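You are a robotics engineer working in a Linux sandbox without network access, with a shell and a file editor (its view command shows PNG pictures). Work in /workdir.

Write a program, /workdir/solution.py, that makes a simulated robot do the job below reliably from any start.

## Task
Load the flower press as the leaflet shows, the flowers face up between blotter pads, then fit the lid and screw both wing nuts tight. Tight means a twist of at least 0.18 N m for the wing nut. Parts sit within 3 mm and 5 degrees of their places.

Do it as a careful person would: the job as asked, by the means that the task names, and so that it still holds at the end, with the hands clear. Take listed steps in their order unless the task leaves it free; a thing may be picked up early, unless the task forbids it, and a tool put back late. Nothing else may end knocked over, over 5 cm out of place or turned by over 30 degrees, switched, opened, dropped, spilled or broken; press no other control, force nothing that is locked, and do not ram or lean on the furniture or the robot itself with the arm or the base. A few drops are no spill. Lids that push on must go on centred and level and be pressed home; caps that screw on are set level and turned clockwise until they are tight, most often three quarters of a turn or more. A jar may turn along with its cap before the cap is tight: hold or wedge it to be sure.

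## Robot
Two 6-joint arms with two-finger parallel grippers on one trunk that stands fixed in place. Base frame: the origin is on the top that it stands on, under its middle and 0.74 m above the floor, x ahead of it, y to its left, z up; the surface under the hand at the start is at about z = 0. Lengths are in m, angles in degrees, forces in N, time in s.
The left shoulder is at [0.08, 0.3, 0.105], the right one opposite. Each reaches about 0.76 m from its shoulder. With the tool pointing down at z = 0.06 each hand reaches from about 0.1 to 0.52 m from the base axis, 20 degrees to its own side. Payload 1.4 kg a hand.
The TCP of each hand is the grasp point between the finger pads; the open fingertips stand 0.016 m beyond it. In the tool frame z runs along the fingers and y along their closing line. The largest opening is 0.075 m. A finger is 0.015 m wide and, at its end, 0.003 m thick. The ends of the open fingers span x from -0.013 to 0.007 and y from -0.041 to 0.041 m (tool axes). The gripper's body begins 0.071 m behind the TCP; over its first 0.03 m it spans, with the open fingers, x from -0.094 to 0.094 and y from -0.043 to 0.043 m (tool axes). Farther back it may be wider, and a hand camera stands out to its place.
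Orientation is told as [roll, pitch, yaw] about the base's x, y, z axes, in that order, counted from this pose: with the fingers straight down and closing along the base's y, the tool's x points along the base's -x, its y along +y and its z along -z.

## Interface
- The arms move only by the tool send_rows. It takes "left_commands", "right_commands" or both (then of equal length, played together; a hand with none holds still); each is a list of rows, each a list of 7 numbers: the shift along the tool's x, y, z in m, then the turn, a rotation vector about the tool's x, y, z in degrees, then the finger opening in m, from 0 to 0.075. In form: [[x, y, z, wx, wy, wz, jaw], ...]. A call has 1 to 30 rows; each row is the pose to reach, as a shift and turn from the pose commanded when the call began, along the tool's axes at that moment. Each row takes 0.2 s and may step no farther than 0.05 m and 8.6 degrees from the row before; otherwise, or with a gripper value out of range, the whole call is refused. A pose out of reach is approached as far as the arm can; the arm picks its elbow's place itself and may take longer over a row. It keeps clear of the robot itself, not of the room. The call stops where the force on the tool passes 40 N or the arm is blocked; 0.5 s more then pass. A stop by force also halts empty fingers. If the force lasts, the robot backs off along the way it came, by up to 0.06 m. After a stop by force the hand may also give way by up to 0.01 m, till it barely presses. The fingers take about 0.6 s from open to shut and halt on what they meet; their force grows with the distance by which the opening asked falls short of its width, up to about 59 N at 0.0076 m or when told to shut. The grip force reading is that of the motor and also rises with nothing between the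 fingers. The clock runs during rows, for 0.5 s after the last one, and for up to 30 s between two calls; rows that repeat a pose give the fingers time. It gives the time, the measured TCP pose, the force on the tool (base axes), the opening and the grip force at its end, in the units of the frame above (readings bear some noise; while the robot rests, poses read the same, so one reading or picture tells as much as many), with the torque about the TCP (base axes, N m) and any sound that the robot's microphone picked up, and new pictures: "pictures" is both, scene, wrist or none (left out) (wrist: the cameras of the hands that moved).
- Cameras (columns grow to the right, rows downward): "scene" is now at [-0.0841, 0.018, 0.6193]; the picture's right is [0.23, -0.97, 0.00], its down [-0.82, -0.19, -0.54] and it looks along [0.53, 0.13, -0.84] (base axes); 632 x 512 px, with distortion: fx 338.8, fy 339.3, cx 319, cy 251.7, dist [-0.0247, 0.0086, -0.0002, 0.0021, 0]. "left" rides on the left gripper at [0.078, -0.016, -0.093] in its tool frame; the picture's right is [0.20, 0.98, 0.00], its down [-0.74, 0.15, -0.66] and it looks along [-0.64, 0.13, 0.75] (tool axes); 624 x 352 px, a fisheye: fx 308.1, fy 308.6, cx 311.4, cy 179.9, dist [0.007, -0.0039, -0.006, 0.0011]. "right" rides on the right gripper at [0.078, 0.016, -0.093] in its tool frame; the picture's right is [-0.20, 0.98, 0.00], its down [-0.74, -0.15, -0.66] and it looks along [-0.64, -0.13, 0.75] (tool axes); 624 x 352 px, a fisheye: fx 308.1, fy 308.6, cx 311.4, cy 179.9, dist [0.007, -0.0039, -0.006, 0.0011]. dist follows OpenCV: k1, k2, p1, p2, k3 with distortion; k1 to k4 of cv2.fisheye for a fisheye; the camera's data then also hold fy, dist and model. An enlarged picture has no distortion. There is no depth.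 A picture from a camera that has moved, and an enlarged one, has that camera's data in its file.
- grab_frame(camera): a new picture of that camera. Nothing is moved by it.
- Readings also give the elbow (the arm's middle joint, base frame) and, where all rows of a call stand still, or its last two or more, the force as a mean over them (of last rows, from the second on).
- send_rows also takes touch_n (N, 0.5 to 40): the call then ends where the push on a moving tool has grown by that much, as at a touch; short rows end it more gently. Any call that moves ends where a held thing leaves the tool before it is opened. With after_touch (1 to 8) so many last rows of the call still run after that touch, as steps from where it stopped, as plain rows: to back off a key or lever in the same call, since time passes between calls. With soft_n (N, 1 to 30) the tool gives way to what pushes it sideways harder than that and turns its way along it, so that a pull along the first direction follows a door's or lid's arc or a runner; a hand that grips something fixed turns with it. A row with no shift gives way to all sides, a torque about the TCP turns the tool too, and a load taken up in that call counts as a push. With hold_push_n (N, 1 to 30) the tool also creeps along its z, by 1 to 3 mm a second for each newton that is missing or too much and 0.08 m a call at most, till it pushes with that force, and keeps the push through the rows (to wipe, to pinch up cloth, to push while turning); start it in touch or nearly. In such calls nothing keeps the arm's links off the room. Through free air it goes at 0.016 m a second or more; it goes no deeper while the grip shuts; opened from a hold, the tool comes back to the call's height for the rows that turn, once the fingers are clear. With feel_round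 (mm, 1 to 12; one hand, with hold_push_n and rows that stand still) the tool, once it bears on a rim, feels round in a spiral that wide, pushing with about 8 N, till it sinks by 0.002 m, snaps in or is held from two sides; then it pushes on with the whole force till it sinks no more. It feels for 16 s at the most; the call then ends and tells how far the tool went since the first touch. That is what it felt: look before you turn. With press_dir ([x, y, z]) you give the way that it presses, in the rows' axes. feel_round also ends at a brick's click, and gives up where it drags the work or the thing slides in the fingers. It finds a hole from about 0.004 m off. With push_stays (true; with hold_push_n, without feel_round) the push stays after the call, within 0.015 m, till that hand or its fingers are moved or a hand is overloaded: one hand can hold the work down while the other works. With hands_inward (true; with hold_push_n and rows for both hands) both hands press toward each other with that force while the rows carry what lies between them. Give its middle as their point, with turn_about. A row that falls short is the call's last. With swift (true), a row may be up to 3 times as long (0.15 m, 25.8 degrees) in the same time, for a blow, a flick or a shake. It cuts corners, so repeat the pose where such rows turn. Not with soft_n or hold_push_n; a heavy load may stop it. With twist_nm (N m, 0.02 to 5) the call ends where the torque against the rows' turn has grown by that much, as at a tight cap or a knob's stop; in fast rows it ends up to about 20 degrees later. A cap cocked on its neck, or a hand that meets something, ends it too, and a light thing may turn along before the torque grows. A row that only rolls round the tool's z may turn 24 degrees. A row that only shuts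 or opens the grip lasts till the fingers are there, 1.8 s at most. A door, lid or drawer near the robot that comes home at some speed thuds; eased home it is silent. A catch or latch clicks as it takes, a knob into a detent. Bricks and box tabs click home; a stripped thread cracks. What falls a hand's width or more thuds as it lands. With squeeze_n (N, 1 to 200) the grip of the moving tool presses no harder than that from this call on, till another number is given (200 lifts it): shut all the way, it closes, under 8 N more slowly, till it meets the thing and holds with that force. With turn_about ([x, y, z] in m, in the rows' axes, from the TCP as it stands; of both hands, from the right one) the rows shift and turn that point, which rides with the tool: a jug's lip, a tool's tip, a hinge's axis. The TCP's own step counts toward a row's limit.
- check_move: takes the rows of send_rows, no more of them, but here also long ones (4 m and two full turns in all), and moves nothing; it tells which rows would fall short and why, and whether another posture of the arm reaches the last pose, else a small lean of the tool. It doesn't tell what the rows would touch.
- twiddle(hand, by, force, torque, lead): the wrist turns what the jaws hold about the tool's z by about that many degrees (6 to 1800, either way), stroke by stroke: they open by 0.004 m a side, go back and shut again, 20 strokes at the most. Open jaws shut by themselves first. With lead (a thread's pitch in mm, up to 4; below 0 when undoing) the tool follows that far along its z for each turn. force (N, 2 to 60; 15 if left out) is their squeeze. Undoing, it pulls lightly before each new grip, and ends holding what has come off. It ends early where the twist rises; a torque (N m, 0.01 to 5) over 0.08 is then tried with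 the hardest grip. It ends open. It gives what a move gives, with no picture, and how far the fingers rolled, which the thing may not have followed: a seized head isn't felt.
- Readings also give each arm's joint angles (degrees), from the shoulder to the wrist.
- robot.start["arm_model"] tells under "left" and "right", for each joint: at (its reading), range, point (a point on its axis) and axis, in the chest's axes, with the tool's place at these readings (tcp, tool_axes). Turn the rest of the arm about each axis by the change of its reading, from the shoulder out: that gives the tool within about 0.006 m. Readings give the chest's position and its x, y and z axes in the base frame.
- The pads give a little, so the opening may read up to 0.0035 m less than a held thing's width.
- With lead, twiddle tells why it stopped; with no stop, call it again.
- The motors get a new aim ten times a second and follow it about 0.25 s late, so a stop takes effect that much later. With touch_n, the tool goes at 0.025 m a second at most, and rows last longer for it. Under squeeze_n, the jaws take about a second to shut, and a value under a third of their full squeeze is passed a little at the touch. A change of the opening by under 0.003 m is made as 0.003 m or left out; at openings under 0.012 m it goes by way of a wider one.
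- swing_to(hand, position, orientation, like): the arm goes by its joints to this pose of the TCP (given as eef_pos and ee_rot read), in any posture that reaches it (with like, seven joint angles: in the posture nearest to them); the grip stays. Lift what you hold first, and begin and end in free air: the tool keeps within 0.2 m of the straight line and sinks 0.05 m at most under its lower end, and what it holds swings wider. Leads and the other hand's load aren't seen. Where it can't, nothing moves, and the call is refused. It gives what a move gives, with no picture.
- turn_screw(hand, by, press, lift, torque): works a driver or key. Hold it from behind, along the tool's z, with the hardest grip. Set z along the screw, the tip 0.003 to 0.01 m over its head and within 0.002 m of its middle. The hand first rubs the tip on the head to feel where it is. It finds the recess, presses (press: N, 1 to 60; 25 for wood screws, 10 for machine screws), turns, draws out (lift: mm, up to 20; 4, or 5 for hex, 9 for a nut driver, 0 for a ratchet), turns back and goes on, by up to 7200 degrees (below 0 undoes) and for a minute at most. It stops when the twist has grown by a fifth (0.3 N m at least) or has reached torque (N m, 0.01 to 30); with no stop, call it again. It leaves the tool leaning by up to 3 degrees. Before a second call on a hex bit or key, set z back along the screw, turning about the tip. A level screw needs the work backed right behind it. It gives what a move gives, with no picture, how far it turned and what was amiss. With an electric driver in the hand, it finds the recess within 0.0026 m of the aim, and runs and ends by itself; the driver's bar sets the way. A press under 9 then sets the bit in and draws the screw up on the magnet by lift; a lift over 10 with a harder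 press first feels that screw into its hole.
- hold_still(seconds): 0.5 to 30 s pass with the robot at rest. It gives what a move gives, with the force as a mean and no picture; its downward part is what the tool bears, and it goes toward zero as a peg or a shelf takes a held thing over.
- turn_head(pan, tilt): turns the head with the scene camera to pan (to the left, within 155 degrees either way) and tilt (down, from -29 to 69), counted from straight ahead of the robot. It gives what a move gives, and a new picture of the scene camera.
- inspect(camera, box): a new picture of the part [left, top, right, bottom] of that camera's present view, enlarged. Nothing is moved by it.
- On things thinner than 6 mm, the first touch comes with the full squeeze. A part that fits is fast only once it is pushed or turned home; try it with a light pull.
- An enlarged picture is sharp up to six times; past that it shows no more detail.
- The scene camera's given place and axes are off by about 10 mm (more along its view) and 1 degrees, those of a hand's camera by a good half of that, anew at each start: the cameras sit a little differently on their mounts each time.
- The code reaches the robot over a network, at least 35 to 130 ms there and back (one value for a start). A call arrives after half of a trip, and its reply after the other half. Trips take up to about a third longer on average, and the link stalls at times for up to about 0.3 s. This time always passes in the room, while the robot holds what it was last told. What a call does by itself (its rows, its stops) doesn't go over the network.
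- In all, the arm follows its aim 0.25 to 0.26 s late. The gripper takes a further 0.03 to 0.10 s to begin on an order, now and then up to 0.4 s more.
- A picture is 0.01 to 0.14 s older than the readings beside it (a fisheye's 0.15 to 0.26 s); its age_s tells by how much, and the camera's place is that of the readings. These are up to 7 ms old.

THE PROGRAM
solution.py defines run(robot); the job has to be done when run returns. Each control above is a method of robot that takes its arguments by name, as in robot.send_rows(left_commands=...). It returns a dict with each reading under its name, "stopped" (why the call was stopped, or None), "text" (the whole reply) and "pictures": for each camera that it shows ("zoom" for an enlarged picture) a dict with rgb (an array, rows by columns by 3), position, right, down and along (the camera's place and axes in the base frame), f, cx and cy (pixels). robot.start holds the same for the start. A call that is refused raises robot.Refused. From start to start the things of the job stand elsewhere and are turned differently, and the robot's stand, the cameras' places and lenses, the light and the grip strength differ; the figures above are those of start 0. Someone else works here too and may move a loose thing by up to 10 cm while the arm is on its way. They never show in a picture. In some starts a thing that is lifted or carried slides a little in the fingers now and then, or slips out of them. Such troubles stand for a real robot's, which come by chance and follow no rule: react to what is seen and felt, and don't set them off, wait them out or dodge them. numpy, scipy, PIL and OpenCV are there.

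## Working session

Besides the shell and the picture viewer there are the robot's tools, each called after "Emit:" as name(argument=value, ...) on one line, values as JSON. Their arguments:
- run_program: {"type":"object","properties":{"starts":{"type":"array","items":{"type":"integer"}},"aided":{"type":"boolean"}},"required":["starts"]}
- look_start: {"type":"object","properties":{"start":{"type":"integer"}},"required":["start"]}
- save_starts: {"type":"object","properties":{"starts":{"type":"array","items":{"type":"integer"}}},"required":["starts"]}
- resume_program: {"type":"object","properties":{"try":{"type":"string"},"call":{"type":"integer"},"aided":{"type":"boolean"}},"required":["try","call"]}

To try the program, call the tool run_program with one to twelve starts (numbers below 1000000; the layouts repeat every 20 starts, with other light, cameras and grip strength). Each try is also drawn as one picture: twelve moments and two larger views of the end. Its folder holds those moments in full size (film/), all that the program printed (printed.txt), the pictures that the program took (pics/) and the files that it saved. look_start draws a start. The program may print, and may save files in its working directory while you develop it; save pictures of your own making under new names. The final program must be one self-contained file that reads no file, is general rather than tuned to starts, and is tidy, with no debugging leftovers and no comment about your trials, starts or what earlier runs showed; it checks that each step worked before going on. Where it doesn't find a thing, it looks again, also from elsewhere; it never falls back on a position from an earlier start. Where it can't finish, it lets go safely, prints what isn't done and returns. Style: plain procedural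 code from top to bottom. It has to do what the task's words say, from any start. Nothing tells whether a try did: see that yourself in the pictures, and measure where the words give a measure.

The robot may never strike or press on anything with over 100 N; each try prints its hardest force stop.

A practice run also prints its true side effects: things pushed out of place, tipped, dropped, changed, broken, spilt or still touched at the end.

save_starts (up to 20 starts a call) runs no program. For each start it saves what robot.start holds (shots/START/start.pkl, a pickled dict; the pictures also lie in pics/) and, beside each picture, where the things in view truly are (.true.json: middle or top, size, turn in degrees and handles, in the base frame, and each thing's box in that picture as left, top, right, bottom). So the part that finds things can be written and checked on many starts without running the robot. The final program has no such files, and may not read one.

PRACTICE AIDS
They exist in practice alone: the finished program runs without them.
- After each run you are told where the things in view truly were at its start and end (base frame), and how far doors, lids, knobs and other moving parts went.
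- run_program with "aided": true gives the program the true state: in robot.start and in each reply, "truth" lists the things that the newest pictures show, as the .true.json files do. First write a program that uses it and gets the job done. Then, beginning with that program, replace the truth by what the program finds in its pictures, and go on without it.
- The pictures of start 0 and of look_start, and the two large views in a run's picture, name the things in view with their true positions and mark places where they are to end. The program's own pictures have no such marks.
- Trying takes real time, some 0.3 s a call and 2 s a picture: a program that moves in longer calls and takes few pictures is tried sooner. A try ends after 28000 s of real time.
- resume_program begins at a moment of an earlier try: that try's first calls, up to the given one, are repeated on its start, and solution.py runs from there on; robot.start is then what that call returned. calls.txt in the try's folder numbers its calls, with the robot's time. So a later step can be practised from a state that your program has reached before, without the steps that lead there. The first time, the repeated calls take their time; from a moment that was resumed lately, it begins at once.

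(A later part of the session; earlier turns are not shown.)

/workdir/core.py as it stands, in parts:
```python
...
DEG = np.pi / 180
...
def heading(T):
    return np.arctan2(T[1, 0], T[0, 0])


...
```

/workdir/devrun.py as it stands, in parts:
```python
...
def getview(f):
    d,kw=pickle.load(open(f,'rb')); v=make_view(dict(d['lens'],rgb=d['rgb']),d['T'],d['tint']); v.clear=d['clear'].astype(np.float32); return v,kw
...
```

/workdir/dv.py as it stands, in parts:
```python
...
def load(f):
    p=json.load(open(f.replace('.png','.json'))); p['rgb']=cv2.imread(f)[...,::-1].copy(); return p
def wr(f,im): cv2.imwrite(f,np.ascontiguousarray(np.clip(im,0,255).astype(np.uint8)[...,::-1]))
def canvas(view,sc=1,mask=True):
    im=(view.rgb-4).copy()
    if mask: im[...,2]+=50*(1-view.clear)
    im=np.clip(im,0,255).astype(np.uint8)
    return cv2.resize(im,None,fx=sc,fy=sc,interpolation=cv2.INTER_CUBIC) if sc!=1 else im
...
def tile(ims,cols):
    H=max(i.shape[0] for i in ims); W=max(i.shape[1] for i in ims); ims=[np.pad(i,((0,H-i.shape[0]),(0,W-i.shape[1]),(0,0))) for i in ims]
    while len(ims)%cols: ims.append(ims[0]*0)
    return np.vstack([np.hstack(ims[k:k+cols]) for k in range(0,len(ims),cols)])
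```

View /workdir/tmp/a.png

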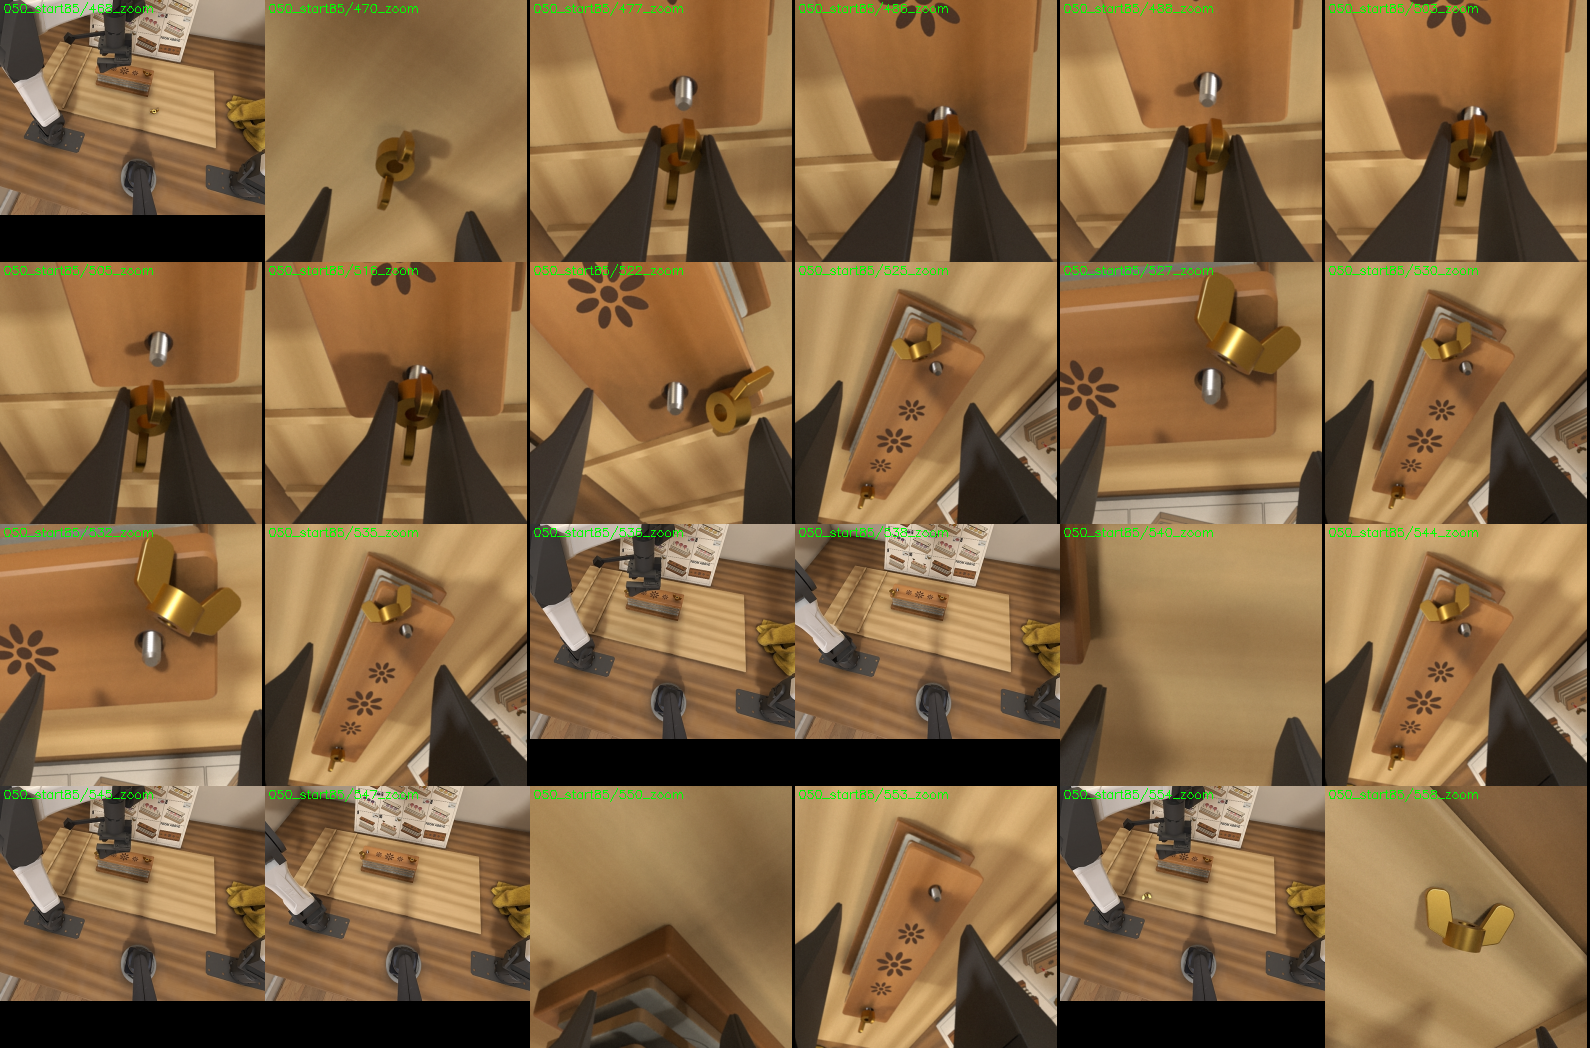

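```bash
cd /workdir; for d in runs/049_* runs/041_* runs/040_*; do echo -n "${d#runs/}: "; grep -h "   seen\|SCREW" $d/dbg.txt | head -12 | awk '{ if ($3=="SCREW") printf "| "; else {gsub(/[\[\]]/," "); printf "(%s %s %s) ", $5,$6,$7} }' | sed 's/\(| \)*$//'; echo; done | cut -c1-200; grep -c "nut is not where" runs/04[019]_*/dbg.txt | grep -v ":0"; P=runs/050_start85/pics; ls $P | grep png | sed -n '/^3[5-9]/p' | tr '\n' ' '
```

```text
049_start72: | (0.02 0.43 -4.58) | (-1.09 0.81 -3.29) 
049_start73: | (-0.26 0.42 -4.58) | (-1.17 0.22 -3.48) 
049_start74: | (-0.1 0.17 -4.19) | (-0.12 0.25 -1.83) (-0.33 -0.08 -3.55) 
049_start75: | (0.13 0.6 -4.56) | (-0.35 0.17 -1.52) (-0.68 0.54 -3.37) 
049_start76: | (-0.4 -0.12 -4.06) | (-0.24 0.23 -3.35) 
049_start77: | (0.12 -0.01 -2.86) | (-0.1 -0.18 -2.69) 
049_start78: | (0.73 0.04 -0.64) (-0.04 -0.26 -3.63) | (-0.8 0.24 -3.5) 
049_start79: | (-0.17 0.85 -4.59) | (-0.82 0.17 -3.36) 
049_start80: | (0.04 0.27 -4.29) | (-0.37 1. -3.81) 
049_start81: | (-0.78 -0.2 -4.3) | (0.49 -0.04 -3.41) 
049_start82: | (-0.94 0.21 -4.74) | (-0.17 0.21 -3.05) 
049_start83: | (0.07 0.58 -4.52) | (-0.11 0.34 -3.56) 
041_start52: | (-0.46 0.36 -4.58) | (-0.43 0.39 -1.06) (0.24 0.74 -3.56) 
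041_start53: | (0.23 0.71 -4.75) | (-0.08 0.73 -3.31) 
041_start54: | (-0.53 -0.07 -0.85) (-0.42 0.78 -5.24) | (-0.86 -0.06 -3.45) 
041_start55: | (-0.23 0.16 -4.25) | (-0.18 0.42 -3.46) 
041_start56: | (-0.47 -0.12 -3.6) | (-1.22 -0.11 -3.16) 
041_start57: | (0.51 -0.23 -1.27) (-0. 0.38 -1.12) (-1.72 -0.41 -4.25) | (-0.23 0.65 -4.02) 
041_start58: 
041_start59: | (-0.16 -0.27 -4.45) | (-0.27 0.59 -3.58) 
041_start61: | (-0.07 0.02 -0.98) (-0.22 0.87 -4.68) | (-0.31 -0.02 -3.66) 
041_start64: | (0.11 0.56 -4.72) | (-0.78 0.44 -1.48) (-0.34 1.57 -4.08) 
041_start66: | (1.11 -0.75 -0.84) (0.1 -0.11 -4.03) | (-1.08 0.11 -4.74) 
041_start70: | (0. 0.11 -4.45) | (-0.03 -0.39 -3.35) 
040_start40: | (-0.13 0.48 -4.42) | (-0.81 -0.08 -3.31) 
040_start41: | (0.1 0.67 -4.36) | (-1.1 0.09 -3.18) 
040_start42: | (-0.75 0.88 -1.15) (-0.55 0.42 -4.51) | (-0.94 -0.09 -3.01) 
040_start43: | (-0.42 0.61 -4.08) | (-0.2 0.06 -3.33) 
040_start44: 
040_start45: | (0.17 -0.42 -1.54) (1.1 -1.23 -4.52) | (-0.27 0.1 -3.41) 
040_start46: | (0.43 -0.2 -3.69) | (0.97 -0.15 -0.17) (1.42 -0.58 -0.01) (-0.94 0.11 -3.77) 
040_start47: | (0.27 0.22 -1.98) (-0.04 0.56 -5.36) | (0.13 0.21 -3.55) 
040_start48: | (-0.66 0.49 -3.62) | (-0.49 0.21 -3.29) 
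040_start49: | (0.34 0.06 -4.74) | (1.22 -0.6 -0.92) (-0.71 0.43 -3.26) 
040_start50: | (0.31 0.41 -2.33) | (-1.45 0.39 -3.22) 
040_start51: | (-0.32 -0.11 -0.45) (0.03 0.99 -4.15) | (-0.83 0.35 -2.95) 
353_zoom.png 357_zoom.png 363_zoom.png 368_zoom.png 373_zoom.png 376_zoom.png 382_zoom.png 390_zoom.png 395_zoom.png 397_zoom.png 
```

```bash
cd /workdir; P=runs/050_start85/pics; python3 - <<'E'
import cv2,numpy as np,glob
P='runs/050_start85/pics/'
fs=[P+'%d_zoom.png'%n for n in (397,404,415,420,486,503,516,560)]
ims=[cv2.resize(cv2.imread(f)[130:530,200:520] if i not in(3,7) else cv2.resize(cv2.imread(f),(320,400)),None,fx=1.2,fy=1.2) for i,f in enumerate(fs)]
cv2.imwrite('tmp/a.png',np.vstack([np.hstack(ims[:4]),np.hstack(ims[4:])]))
E
```

```text
(no output)
```

View /workdir/tmp/a.png

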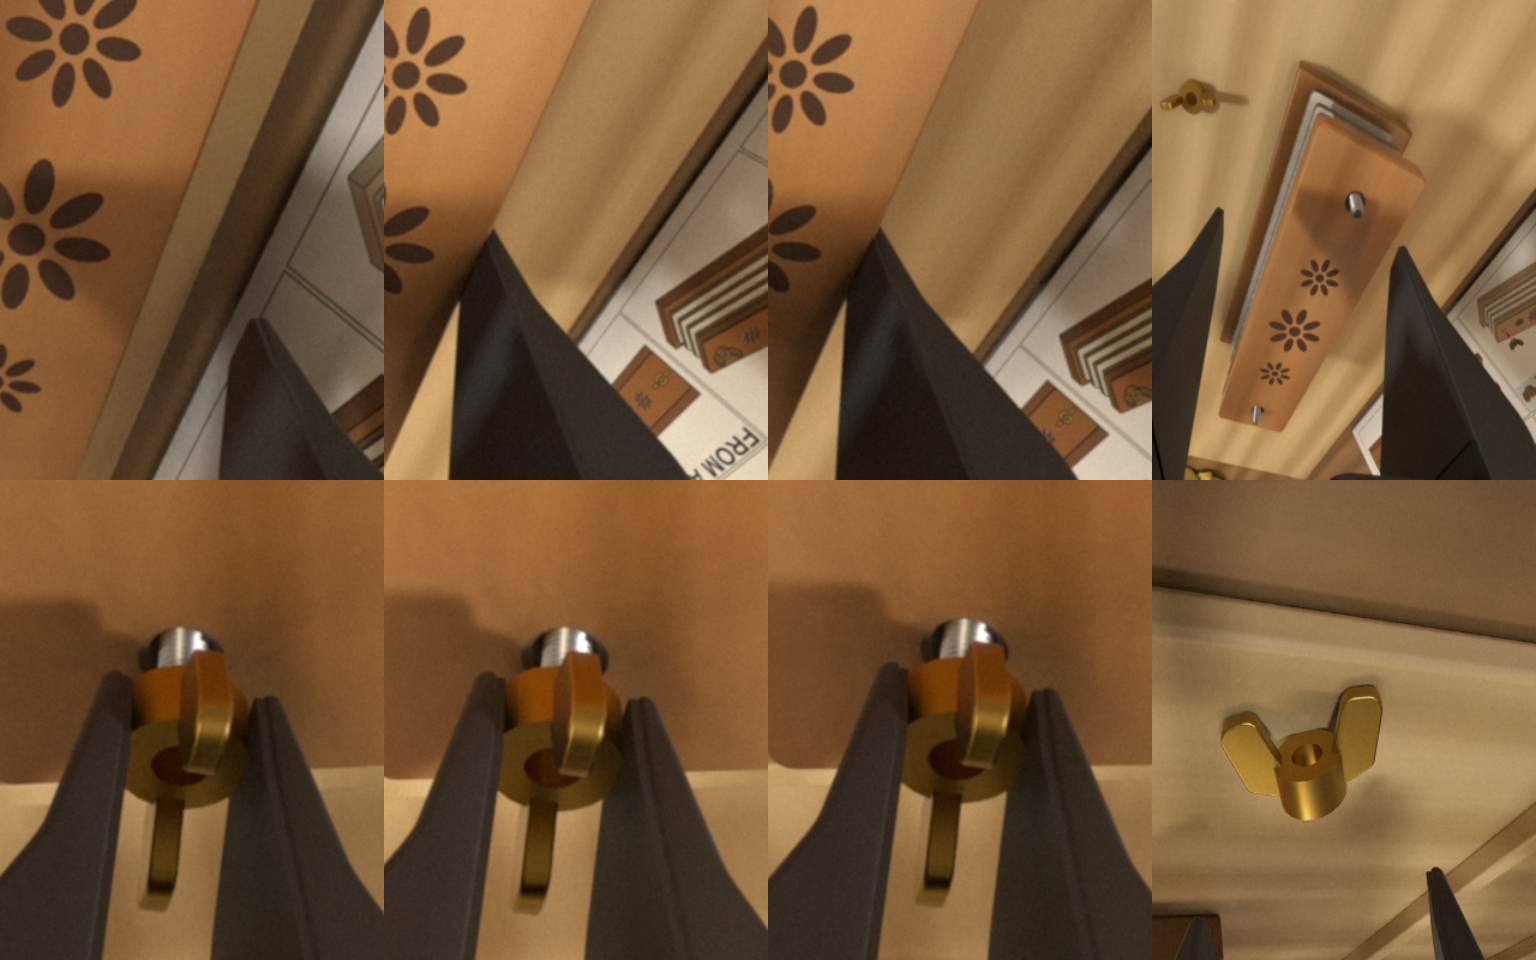

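```bash
cd /workdir; python3 - <<'E'
import json
for n in (477,486,488,503,505,516):
    j=json.load(open('runs/050_start85/pics/%d_zoom.json'%n)); print(n,[round(v*1000,2) for v in j['position']])
E
grep -h -A3 "   seen" runs/03[45]_*/dbg.txt runs/04[019]_*/dbg.txt | grep "bolt 0\.[0-5]" | head; cat tmp/sol_all.py | sed -n '1,60p' | grep -n -i -B1 -A12 "side" | head -50; python3 - <<'E'
import cv2,numpy as np
cv2.imwrite('tmp/a.png',np.vstack([cv2.imread('runs/050_start%d/film.png'%s)[600:] for s in (91,89)]))
E
```

```text
477 [319.1, 110.0, 203.0]
486 [317.0, 108.0, 185.0]
488 [315.2, 108.1, 201.5]
503 [316.4, 107.9, 184.2]
505 [313.8, 108.1, 202.2]
516 [312.9, 107.5, 182.9]
15-    dbg('TRUE',tag,'t%.0f'%r['time'] if 'time' in r else '','base',base[0]['centre'][:2],base[0]['yaw'],' '.join(out))
16:def side_pose():
17-    arm=job.right
18-    for back in (0,0.015,0.03):
19-        p=np.array([0.16+back,-0.09,0.09]); yaw=np.arctan2(*(job.press[:2,3]-p[:2])[::-1])
20-        T=pose(hand_axes(yaw,30*DEG),p)
21-        if reach(arm,T) is not None and reach(arm,raised(T,0.04)) is not None:
22:            travel(arm,T,step=0.04); arm.parked=True; job.side=True; return
23:def side_look(tag):
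24-    pts=apply(job.press,box_corners(0.115,0.045,-0.015,0.085))
25-    try:
26:        v=hand_view(job.right,pts); keep('side',v,T=job.press); report(tag,job.robot.last)
27:    except Exception as e: dbg('side failed',e)
28-def main(R):
29:    job.side=False
30-    spy('take_stock',lambda r:(dbg('misfit',job.misfit.round(1)),checkpoint('cal')))
31-    spy('add_slab',lambda r,kind:checkpoint('%s%d'%(kind,round(job.stack*1000))))
32-    _af=core.add_flowers
33-    def af(colour):
34-        _af(colour); checkpoint('%s_%d'%(colour,R.n))
35-    core.add_flowers=af
36-    _sd=core.screw_down
37:    def sd(side,z):
38:        dbg('SCREW',side,'%.1f'%(z*1000)); _sd(side,z); checkpoint('nut_%d'%R.n)
39-        if len(job.nuts_on)==2:
40:            if not job.side: side_pose()
41:            side_look('after %d z %.1f %s'%(side,job.nuts_on[side].z*1000,job.nuts_on[side].tight))
42-    core.screw_down=sd
43-    def fine(tag):
44:        if job.side and len(job.nuts_on)==2:
45-            report(tag,R.inspect(camera='right',box=zoom_box(job.right.lens,tool(job.right)@job.right.eye,apply(job.press,box_corners(0.115,0.045,-0.015,0.085)))))
46-    _gn=core.grip_nut
47-    def gn(arm):
48-        try: _gn(arm)
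49-        finally: fine('.grip')
50-    core.grip_nut=gn
51-    spy('turn_nut',lambda r,*a:fine('.turn'))
52-    _wu=core.wind_up
53-    def wu(hold):
54-        fine('.stop'); r=_wu(hold); fine('.wound'); return r
55-    core.wind_up=wu
56-    core.run(R)
57:    if not job.side: side_pose()
58:    side_look('end')
59-def run(robot): guarded(robot,main)
```

View /workdir/tmp/a.png

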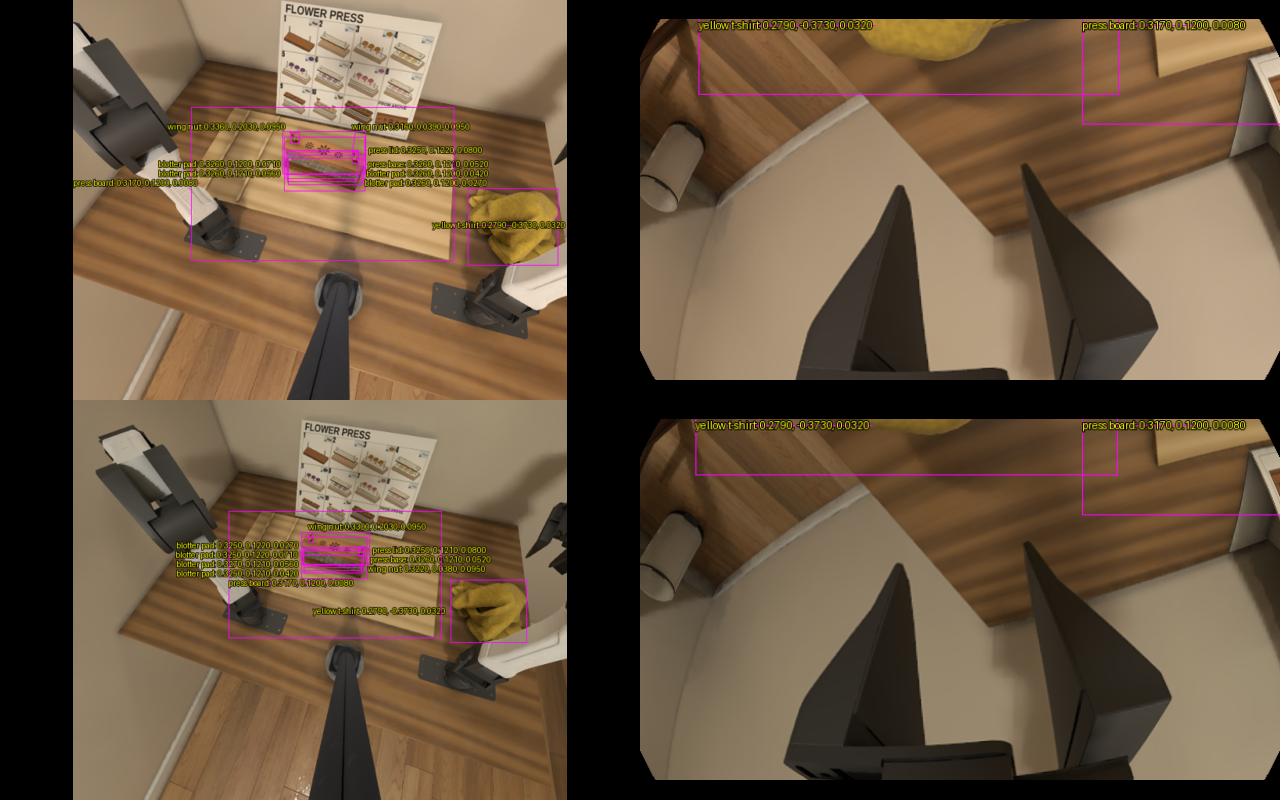

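```bash
cd /workdir; python3 - <<'E'
import json,numpy as np,cv2
for n in (477,486,488,503,505,516):
    j=json.load(open('runs/050_start85/pics/%d_zoom.json'%n))
    im=cv2.imread('runs/050_start85/pics/%d_zoom.png'%n).astype(float)
    if n==477: ref=im[300:480,300:420].astype(np.float32)
    r=cv2.matchTemplate(im.astype(np.float32),ref,cv2.TM_CCOEFF_NORMED); _,_,_,loc=cv2.minMaxLoc(r)
    u,v=loc[0]+55,loc[1]+45
    d=np.array(j['along'])+np.array(j['right'])*(u-j['cx'])/j['f']+np.array(j['down'])*(v-j['cy'])/j['f']
    print(n,loc,round(j['f']),((np.array(j['position'])+0.133*d/np.linalg.norm(d))*1000).round(2))
E
ls runs/0*/views/*side*.pkl | awk -F/ '{print $2}' | uniq -c | tr '\n' ' '; cat tmp/rv.py | head -20; grep -n "def load" -A14 dv.py; grep -h "TRUE end" runs/029*/dbg.txt runs/034*/dbg.txt | cut -c1-260 | head -8
```

```text
477 (300, 300) 977 [328.23 207.09 112.57]
486 (298, 289) 973 [326.95 206.02  95.66]
488 (295, 300) 984 [326.71 207.48 113.86]
503 (289, 291) 981 [328.25 206.69  95.94]
505 (299, 301) 997 [328.97 207.2  114.81]
516 (305, 284) 988 [327.5  206.32  95.09]
      4 024_start0       4 024_start11       5 024_start6      15 029_start0      14 029_start1      15 029_start12       3 029_start17      23 029_start18      18 029_start2      18 029_start4      20 029_start5       3 029_start6       3 029_start7      21 029_start9       9 034_start10      12 034_start11       6 034_start13       1 034_start14       9 034_start15      11 034_start16      12 034_start18      13 034_start19      12 034_start3       7 034_start6       9 034_start7       1 034_start8 import sys; sys.path.insert(0,"/workdir")
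from devrun import *
run=sys.argv[1]; ims=[]
for c in sys.argv[2:]:
    g=sorted(glob.glob('runs/%s/views/%04d_*.pkl'%(run,int(c))))[0]
    v,kw=getview(g); im=canvas(v,mask=False); s=400/max(im.shape[:2]); im=cv2.resize(im,None,fx=s,fy=s,interpolation=cv2.INTER_AREA)
    im=np.clip(im*1.25,0,255).astype(np.uint8); cv2.putText(im,c,(5,20),0,.6,(255,255,255),2); ims.append(im)
wr('tmp/a.png',tile(ims,4))
6:def load(f):
7-    p=json.load(open(f.replace('.png','.json'))); p['rgb']=cv2.imread(f)[...,::-1].copy(); return p
8-def wr(f,im): cv2.imwrite(f,np.ascontiguousarray(np.clip(im,0,255).astype(np.uint8)[...,::-1]))
9-def canvas(view,sc=1,mask=True):
10-    im=(view.rgb-4).copy()
11-    if mask: im[...,2]+=50*(1-view.clear)
12-    im=np.clip(im,0,255).astype(np.uint8)
13-    return cv2.resize(im,None,fx=sc,fy=sc,interpolation=cv2.INTER_CUBIC) if sc!=1 else im
14-def dots(im,view,pts,col=(0,255,0),sc=1,r=0):
15-    for a in project(view,np.asarray(pts).reshape(-1,3)): cv2.circle(im,tuple(int(v) for v in np.round((a+.5)*sc-.5)),r,col,-1)
16-def drawslab(im,view,kind,T,col=(0,255,0),sc=1,**o):
17-    dots(im,view,outline_points(view,placed(T,slab_edges(kind,apply(inverse(T),view.T[:3,3]),**o)))[0],col,sc,1 if sc>1 else 0)
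18-def tile(ims,cols):
19-    H=max(i.shape[0] for i in ims); W=max(i.shape[1] for i in ims); ims=[np.pad(i,((0,H-i.shape[0]),(0,W-i.shape[1]),(0,0))) for i in ims]
20-    while len(ims)%cols: ims.append(ims[0]*0)
[902 7605s] TRUE end  base [0.325, 0.125] -92.0 [1,0 z27] ye-47,0 ye-1,0 ye48,1 [-1,-1 z42] pu-49,-1 pu-1,-1 pu47,-1 [1,1 z56] pi-47,0 pi0,1 pi47,1 [1,1 z71] [0,1 z80] NUT1 z95 101
[870 6729s] TRUE end  base [0.321, 0.122] -90.0 [0,-2 z27] ye-49,-1 ye-3,0 ye45,-1 [-1,-1 z42] pu-49,0 pu-1,-1 pu48,-1 [2,1 z56] pi-47,1 pi0,0 pi45,5 [-1,0 z71] [1,1 z80] NUT1 z95 97
[851 2713s] TRUE end  base [0.325, 0.123] -90.0 [0,-1 z27] ye-49,1 ye-1,0 ye48,-1 [1,0 z42] pu-48,1 pu1,0 pu48,0 [0,1 z57] pi-49,1 pi0,0 pi47,0 [0,0 z72] [0,1 z80] NUT1 z95 97
[601 4721s] TRUE end  base [0.283, 0.123] -114.0 [1,1 z27] ye-47,1 ye-1,2 ye46,2 [0,1 z42] pu-49,1 pu-3,1t1 pu35,-3t1 [0,1 z57] pi-49,16 pi-1,17t1 pi46,19 [0,1 z71] [-1,0 z80] NUT1 z90 358
[1199 3306s] TRUE end  base [0.392, 0.074] -91.0 [-2,-1 z27] ye-48,-1 ye-1,-1 ye46,-1 [0,0 z42] pu-49,0 pu-1,-1 pu47,-1 [-1,0 z56] pi-50,0 pi-1,-1 pi47,1 [-1,-1 z71] [0,-1 z80] NUT1 z95 121
[822 2735s] TRUE end  base [0.319, 0.171] -94.0 [-1,-1 z27] ye-49,0 ye0,-2 ye46,-2 [1,0 z42] pu-46,0 pu-1,-2 pu47,-2 [1,0 z57] pi-47,0 pi0,0 pi46,-3 [0,0 z71] [0,-1 z80] NUT1 z95 323
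[934 3329s] TRUE end  base [0.327, 0.124] -92.0 [0,0 z27] ye-49,0 ye1,0 ye48,0 [1,0 z42] pu-47,-2 pu1,-1 pu48,1 [-1,0 z56] pi-48,-1 pi-1,0 pi47,0 [1,0 z71] [1,0 z80] NUT1 z95 95
[953 3884s] TRUE end  base [0.297, 0.148] -100.0 [1,0 z27] ye-48,1 ye1,1 ye49,0 [-1,-1 z42] pu-48,0 pu-1,-1 pu47,-1 [1,-1 z57] pi-47,1 pi0,-1 pi49,-2 [0,-1 z72] [1,-1 z81] NUT1 z95 143
```

```bash
cd /workdir; cat > tmp/side0.py <<'E'
import sys; sys.path.insert(0,"/workdir")
from devrun import *
ims=[]
for d in ['034_start10','034_start16','034_start18','034_start6','034_start13','029_start1']:
    g=sorted(glob.glob('runs/%s/views/*side.pkl'%d))[-1]
    v,kw=getview(g); im=canvas(v,mask=False); print(d,im.shape,v.T[:3,3].round(3),kw['T'][:3,3].round(3),round(heading(kw['T'])/DEG))
    ims.append(np.clip(im*1.3,0,255).astype(np.uint8))
wr('tmp/a.png',tile(ims,3))
E
python3 tmp/side0.py; sed -n 1,15p tmp/sol_all.py
```

```text
034_start10 (624, 624, 3) [ 0.067 -0.173  0.137] [0.333 0.111 0.023] -93
034_start16 (624, 624, 3) [ 0.075 -0.169  0.134] [0.373 0.222 0.023] -93
034_start18 (624, 624, 3) [ 0.061 -0.161  0.136] [0.381 0.124 0.023] -93
034_start6 (624, 624, 3) [ 0.074 -0.158  0.138] [0.379 0.14  0.023] -75
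034_start13 (624, 624, 3) [ 0.075 -0.165  0.129] [0.333 0.117 0.023] -95
029_start1 (624, 624, 3) [ 0.072 -0.178  0.138] [0.321 0.123 0.023] -90
import sys; sys.path.insert(0,'/workdir')
from devrun import *
def things(tr): return tr['things'] if isinstance(tr,dict) else tr
def report(tag,r):
    tr=things(r.get('truth') or [])
    base=[t for t in tr if t['name']=='press base']
    if not base: return dbg('TRUE',tag,'no base',len(tr))
    B=level(*base[0]['centre'][:2],0,base[0]['yaw']*DEG); out=[]
    if B[:2,0]@job.press[:2,0]<0: B=B@level(0,0,0,np.pi)
    for t in sorted(tr,key=lambda t:(round(t['centre'][2]*200),apply(inverse(B),t['centre'])[0])):
        p=(apply(inverse(B),t['centre'])*1000).round().astype(int); n=t['name'].split()
        if 'head' in n: out.append('%s%d,%d%s'%(n[0][:2],p[0],p[1],'' if not t['tilt'] else 't%d'%t['tilt']))
        elif 'nut' in n: out.append('NUT%d z%d %d'%(np.sign(p[0]),p[2],(t['yaw']-base[0]['yaw'])%360))
        elif 'lid' in n or 'pad' in n: out.append('[%d,%d z%d]'%tuple(p))
    dbg('TRUE',tag,'t%.0f'%r['time'] if 'time' in r else '','base',base[0]['centre'][:2],base[0]['yaw'],' '.join(out))
```

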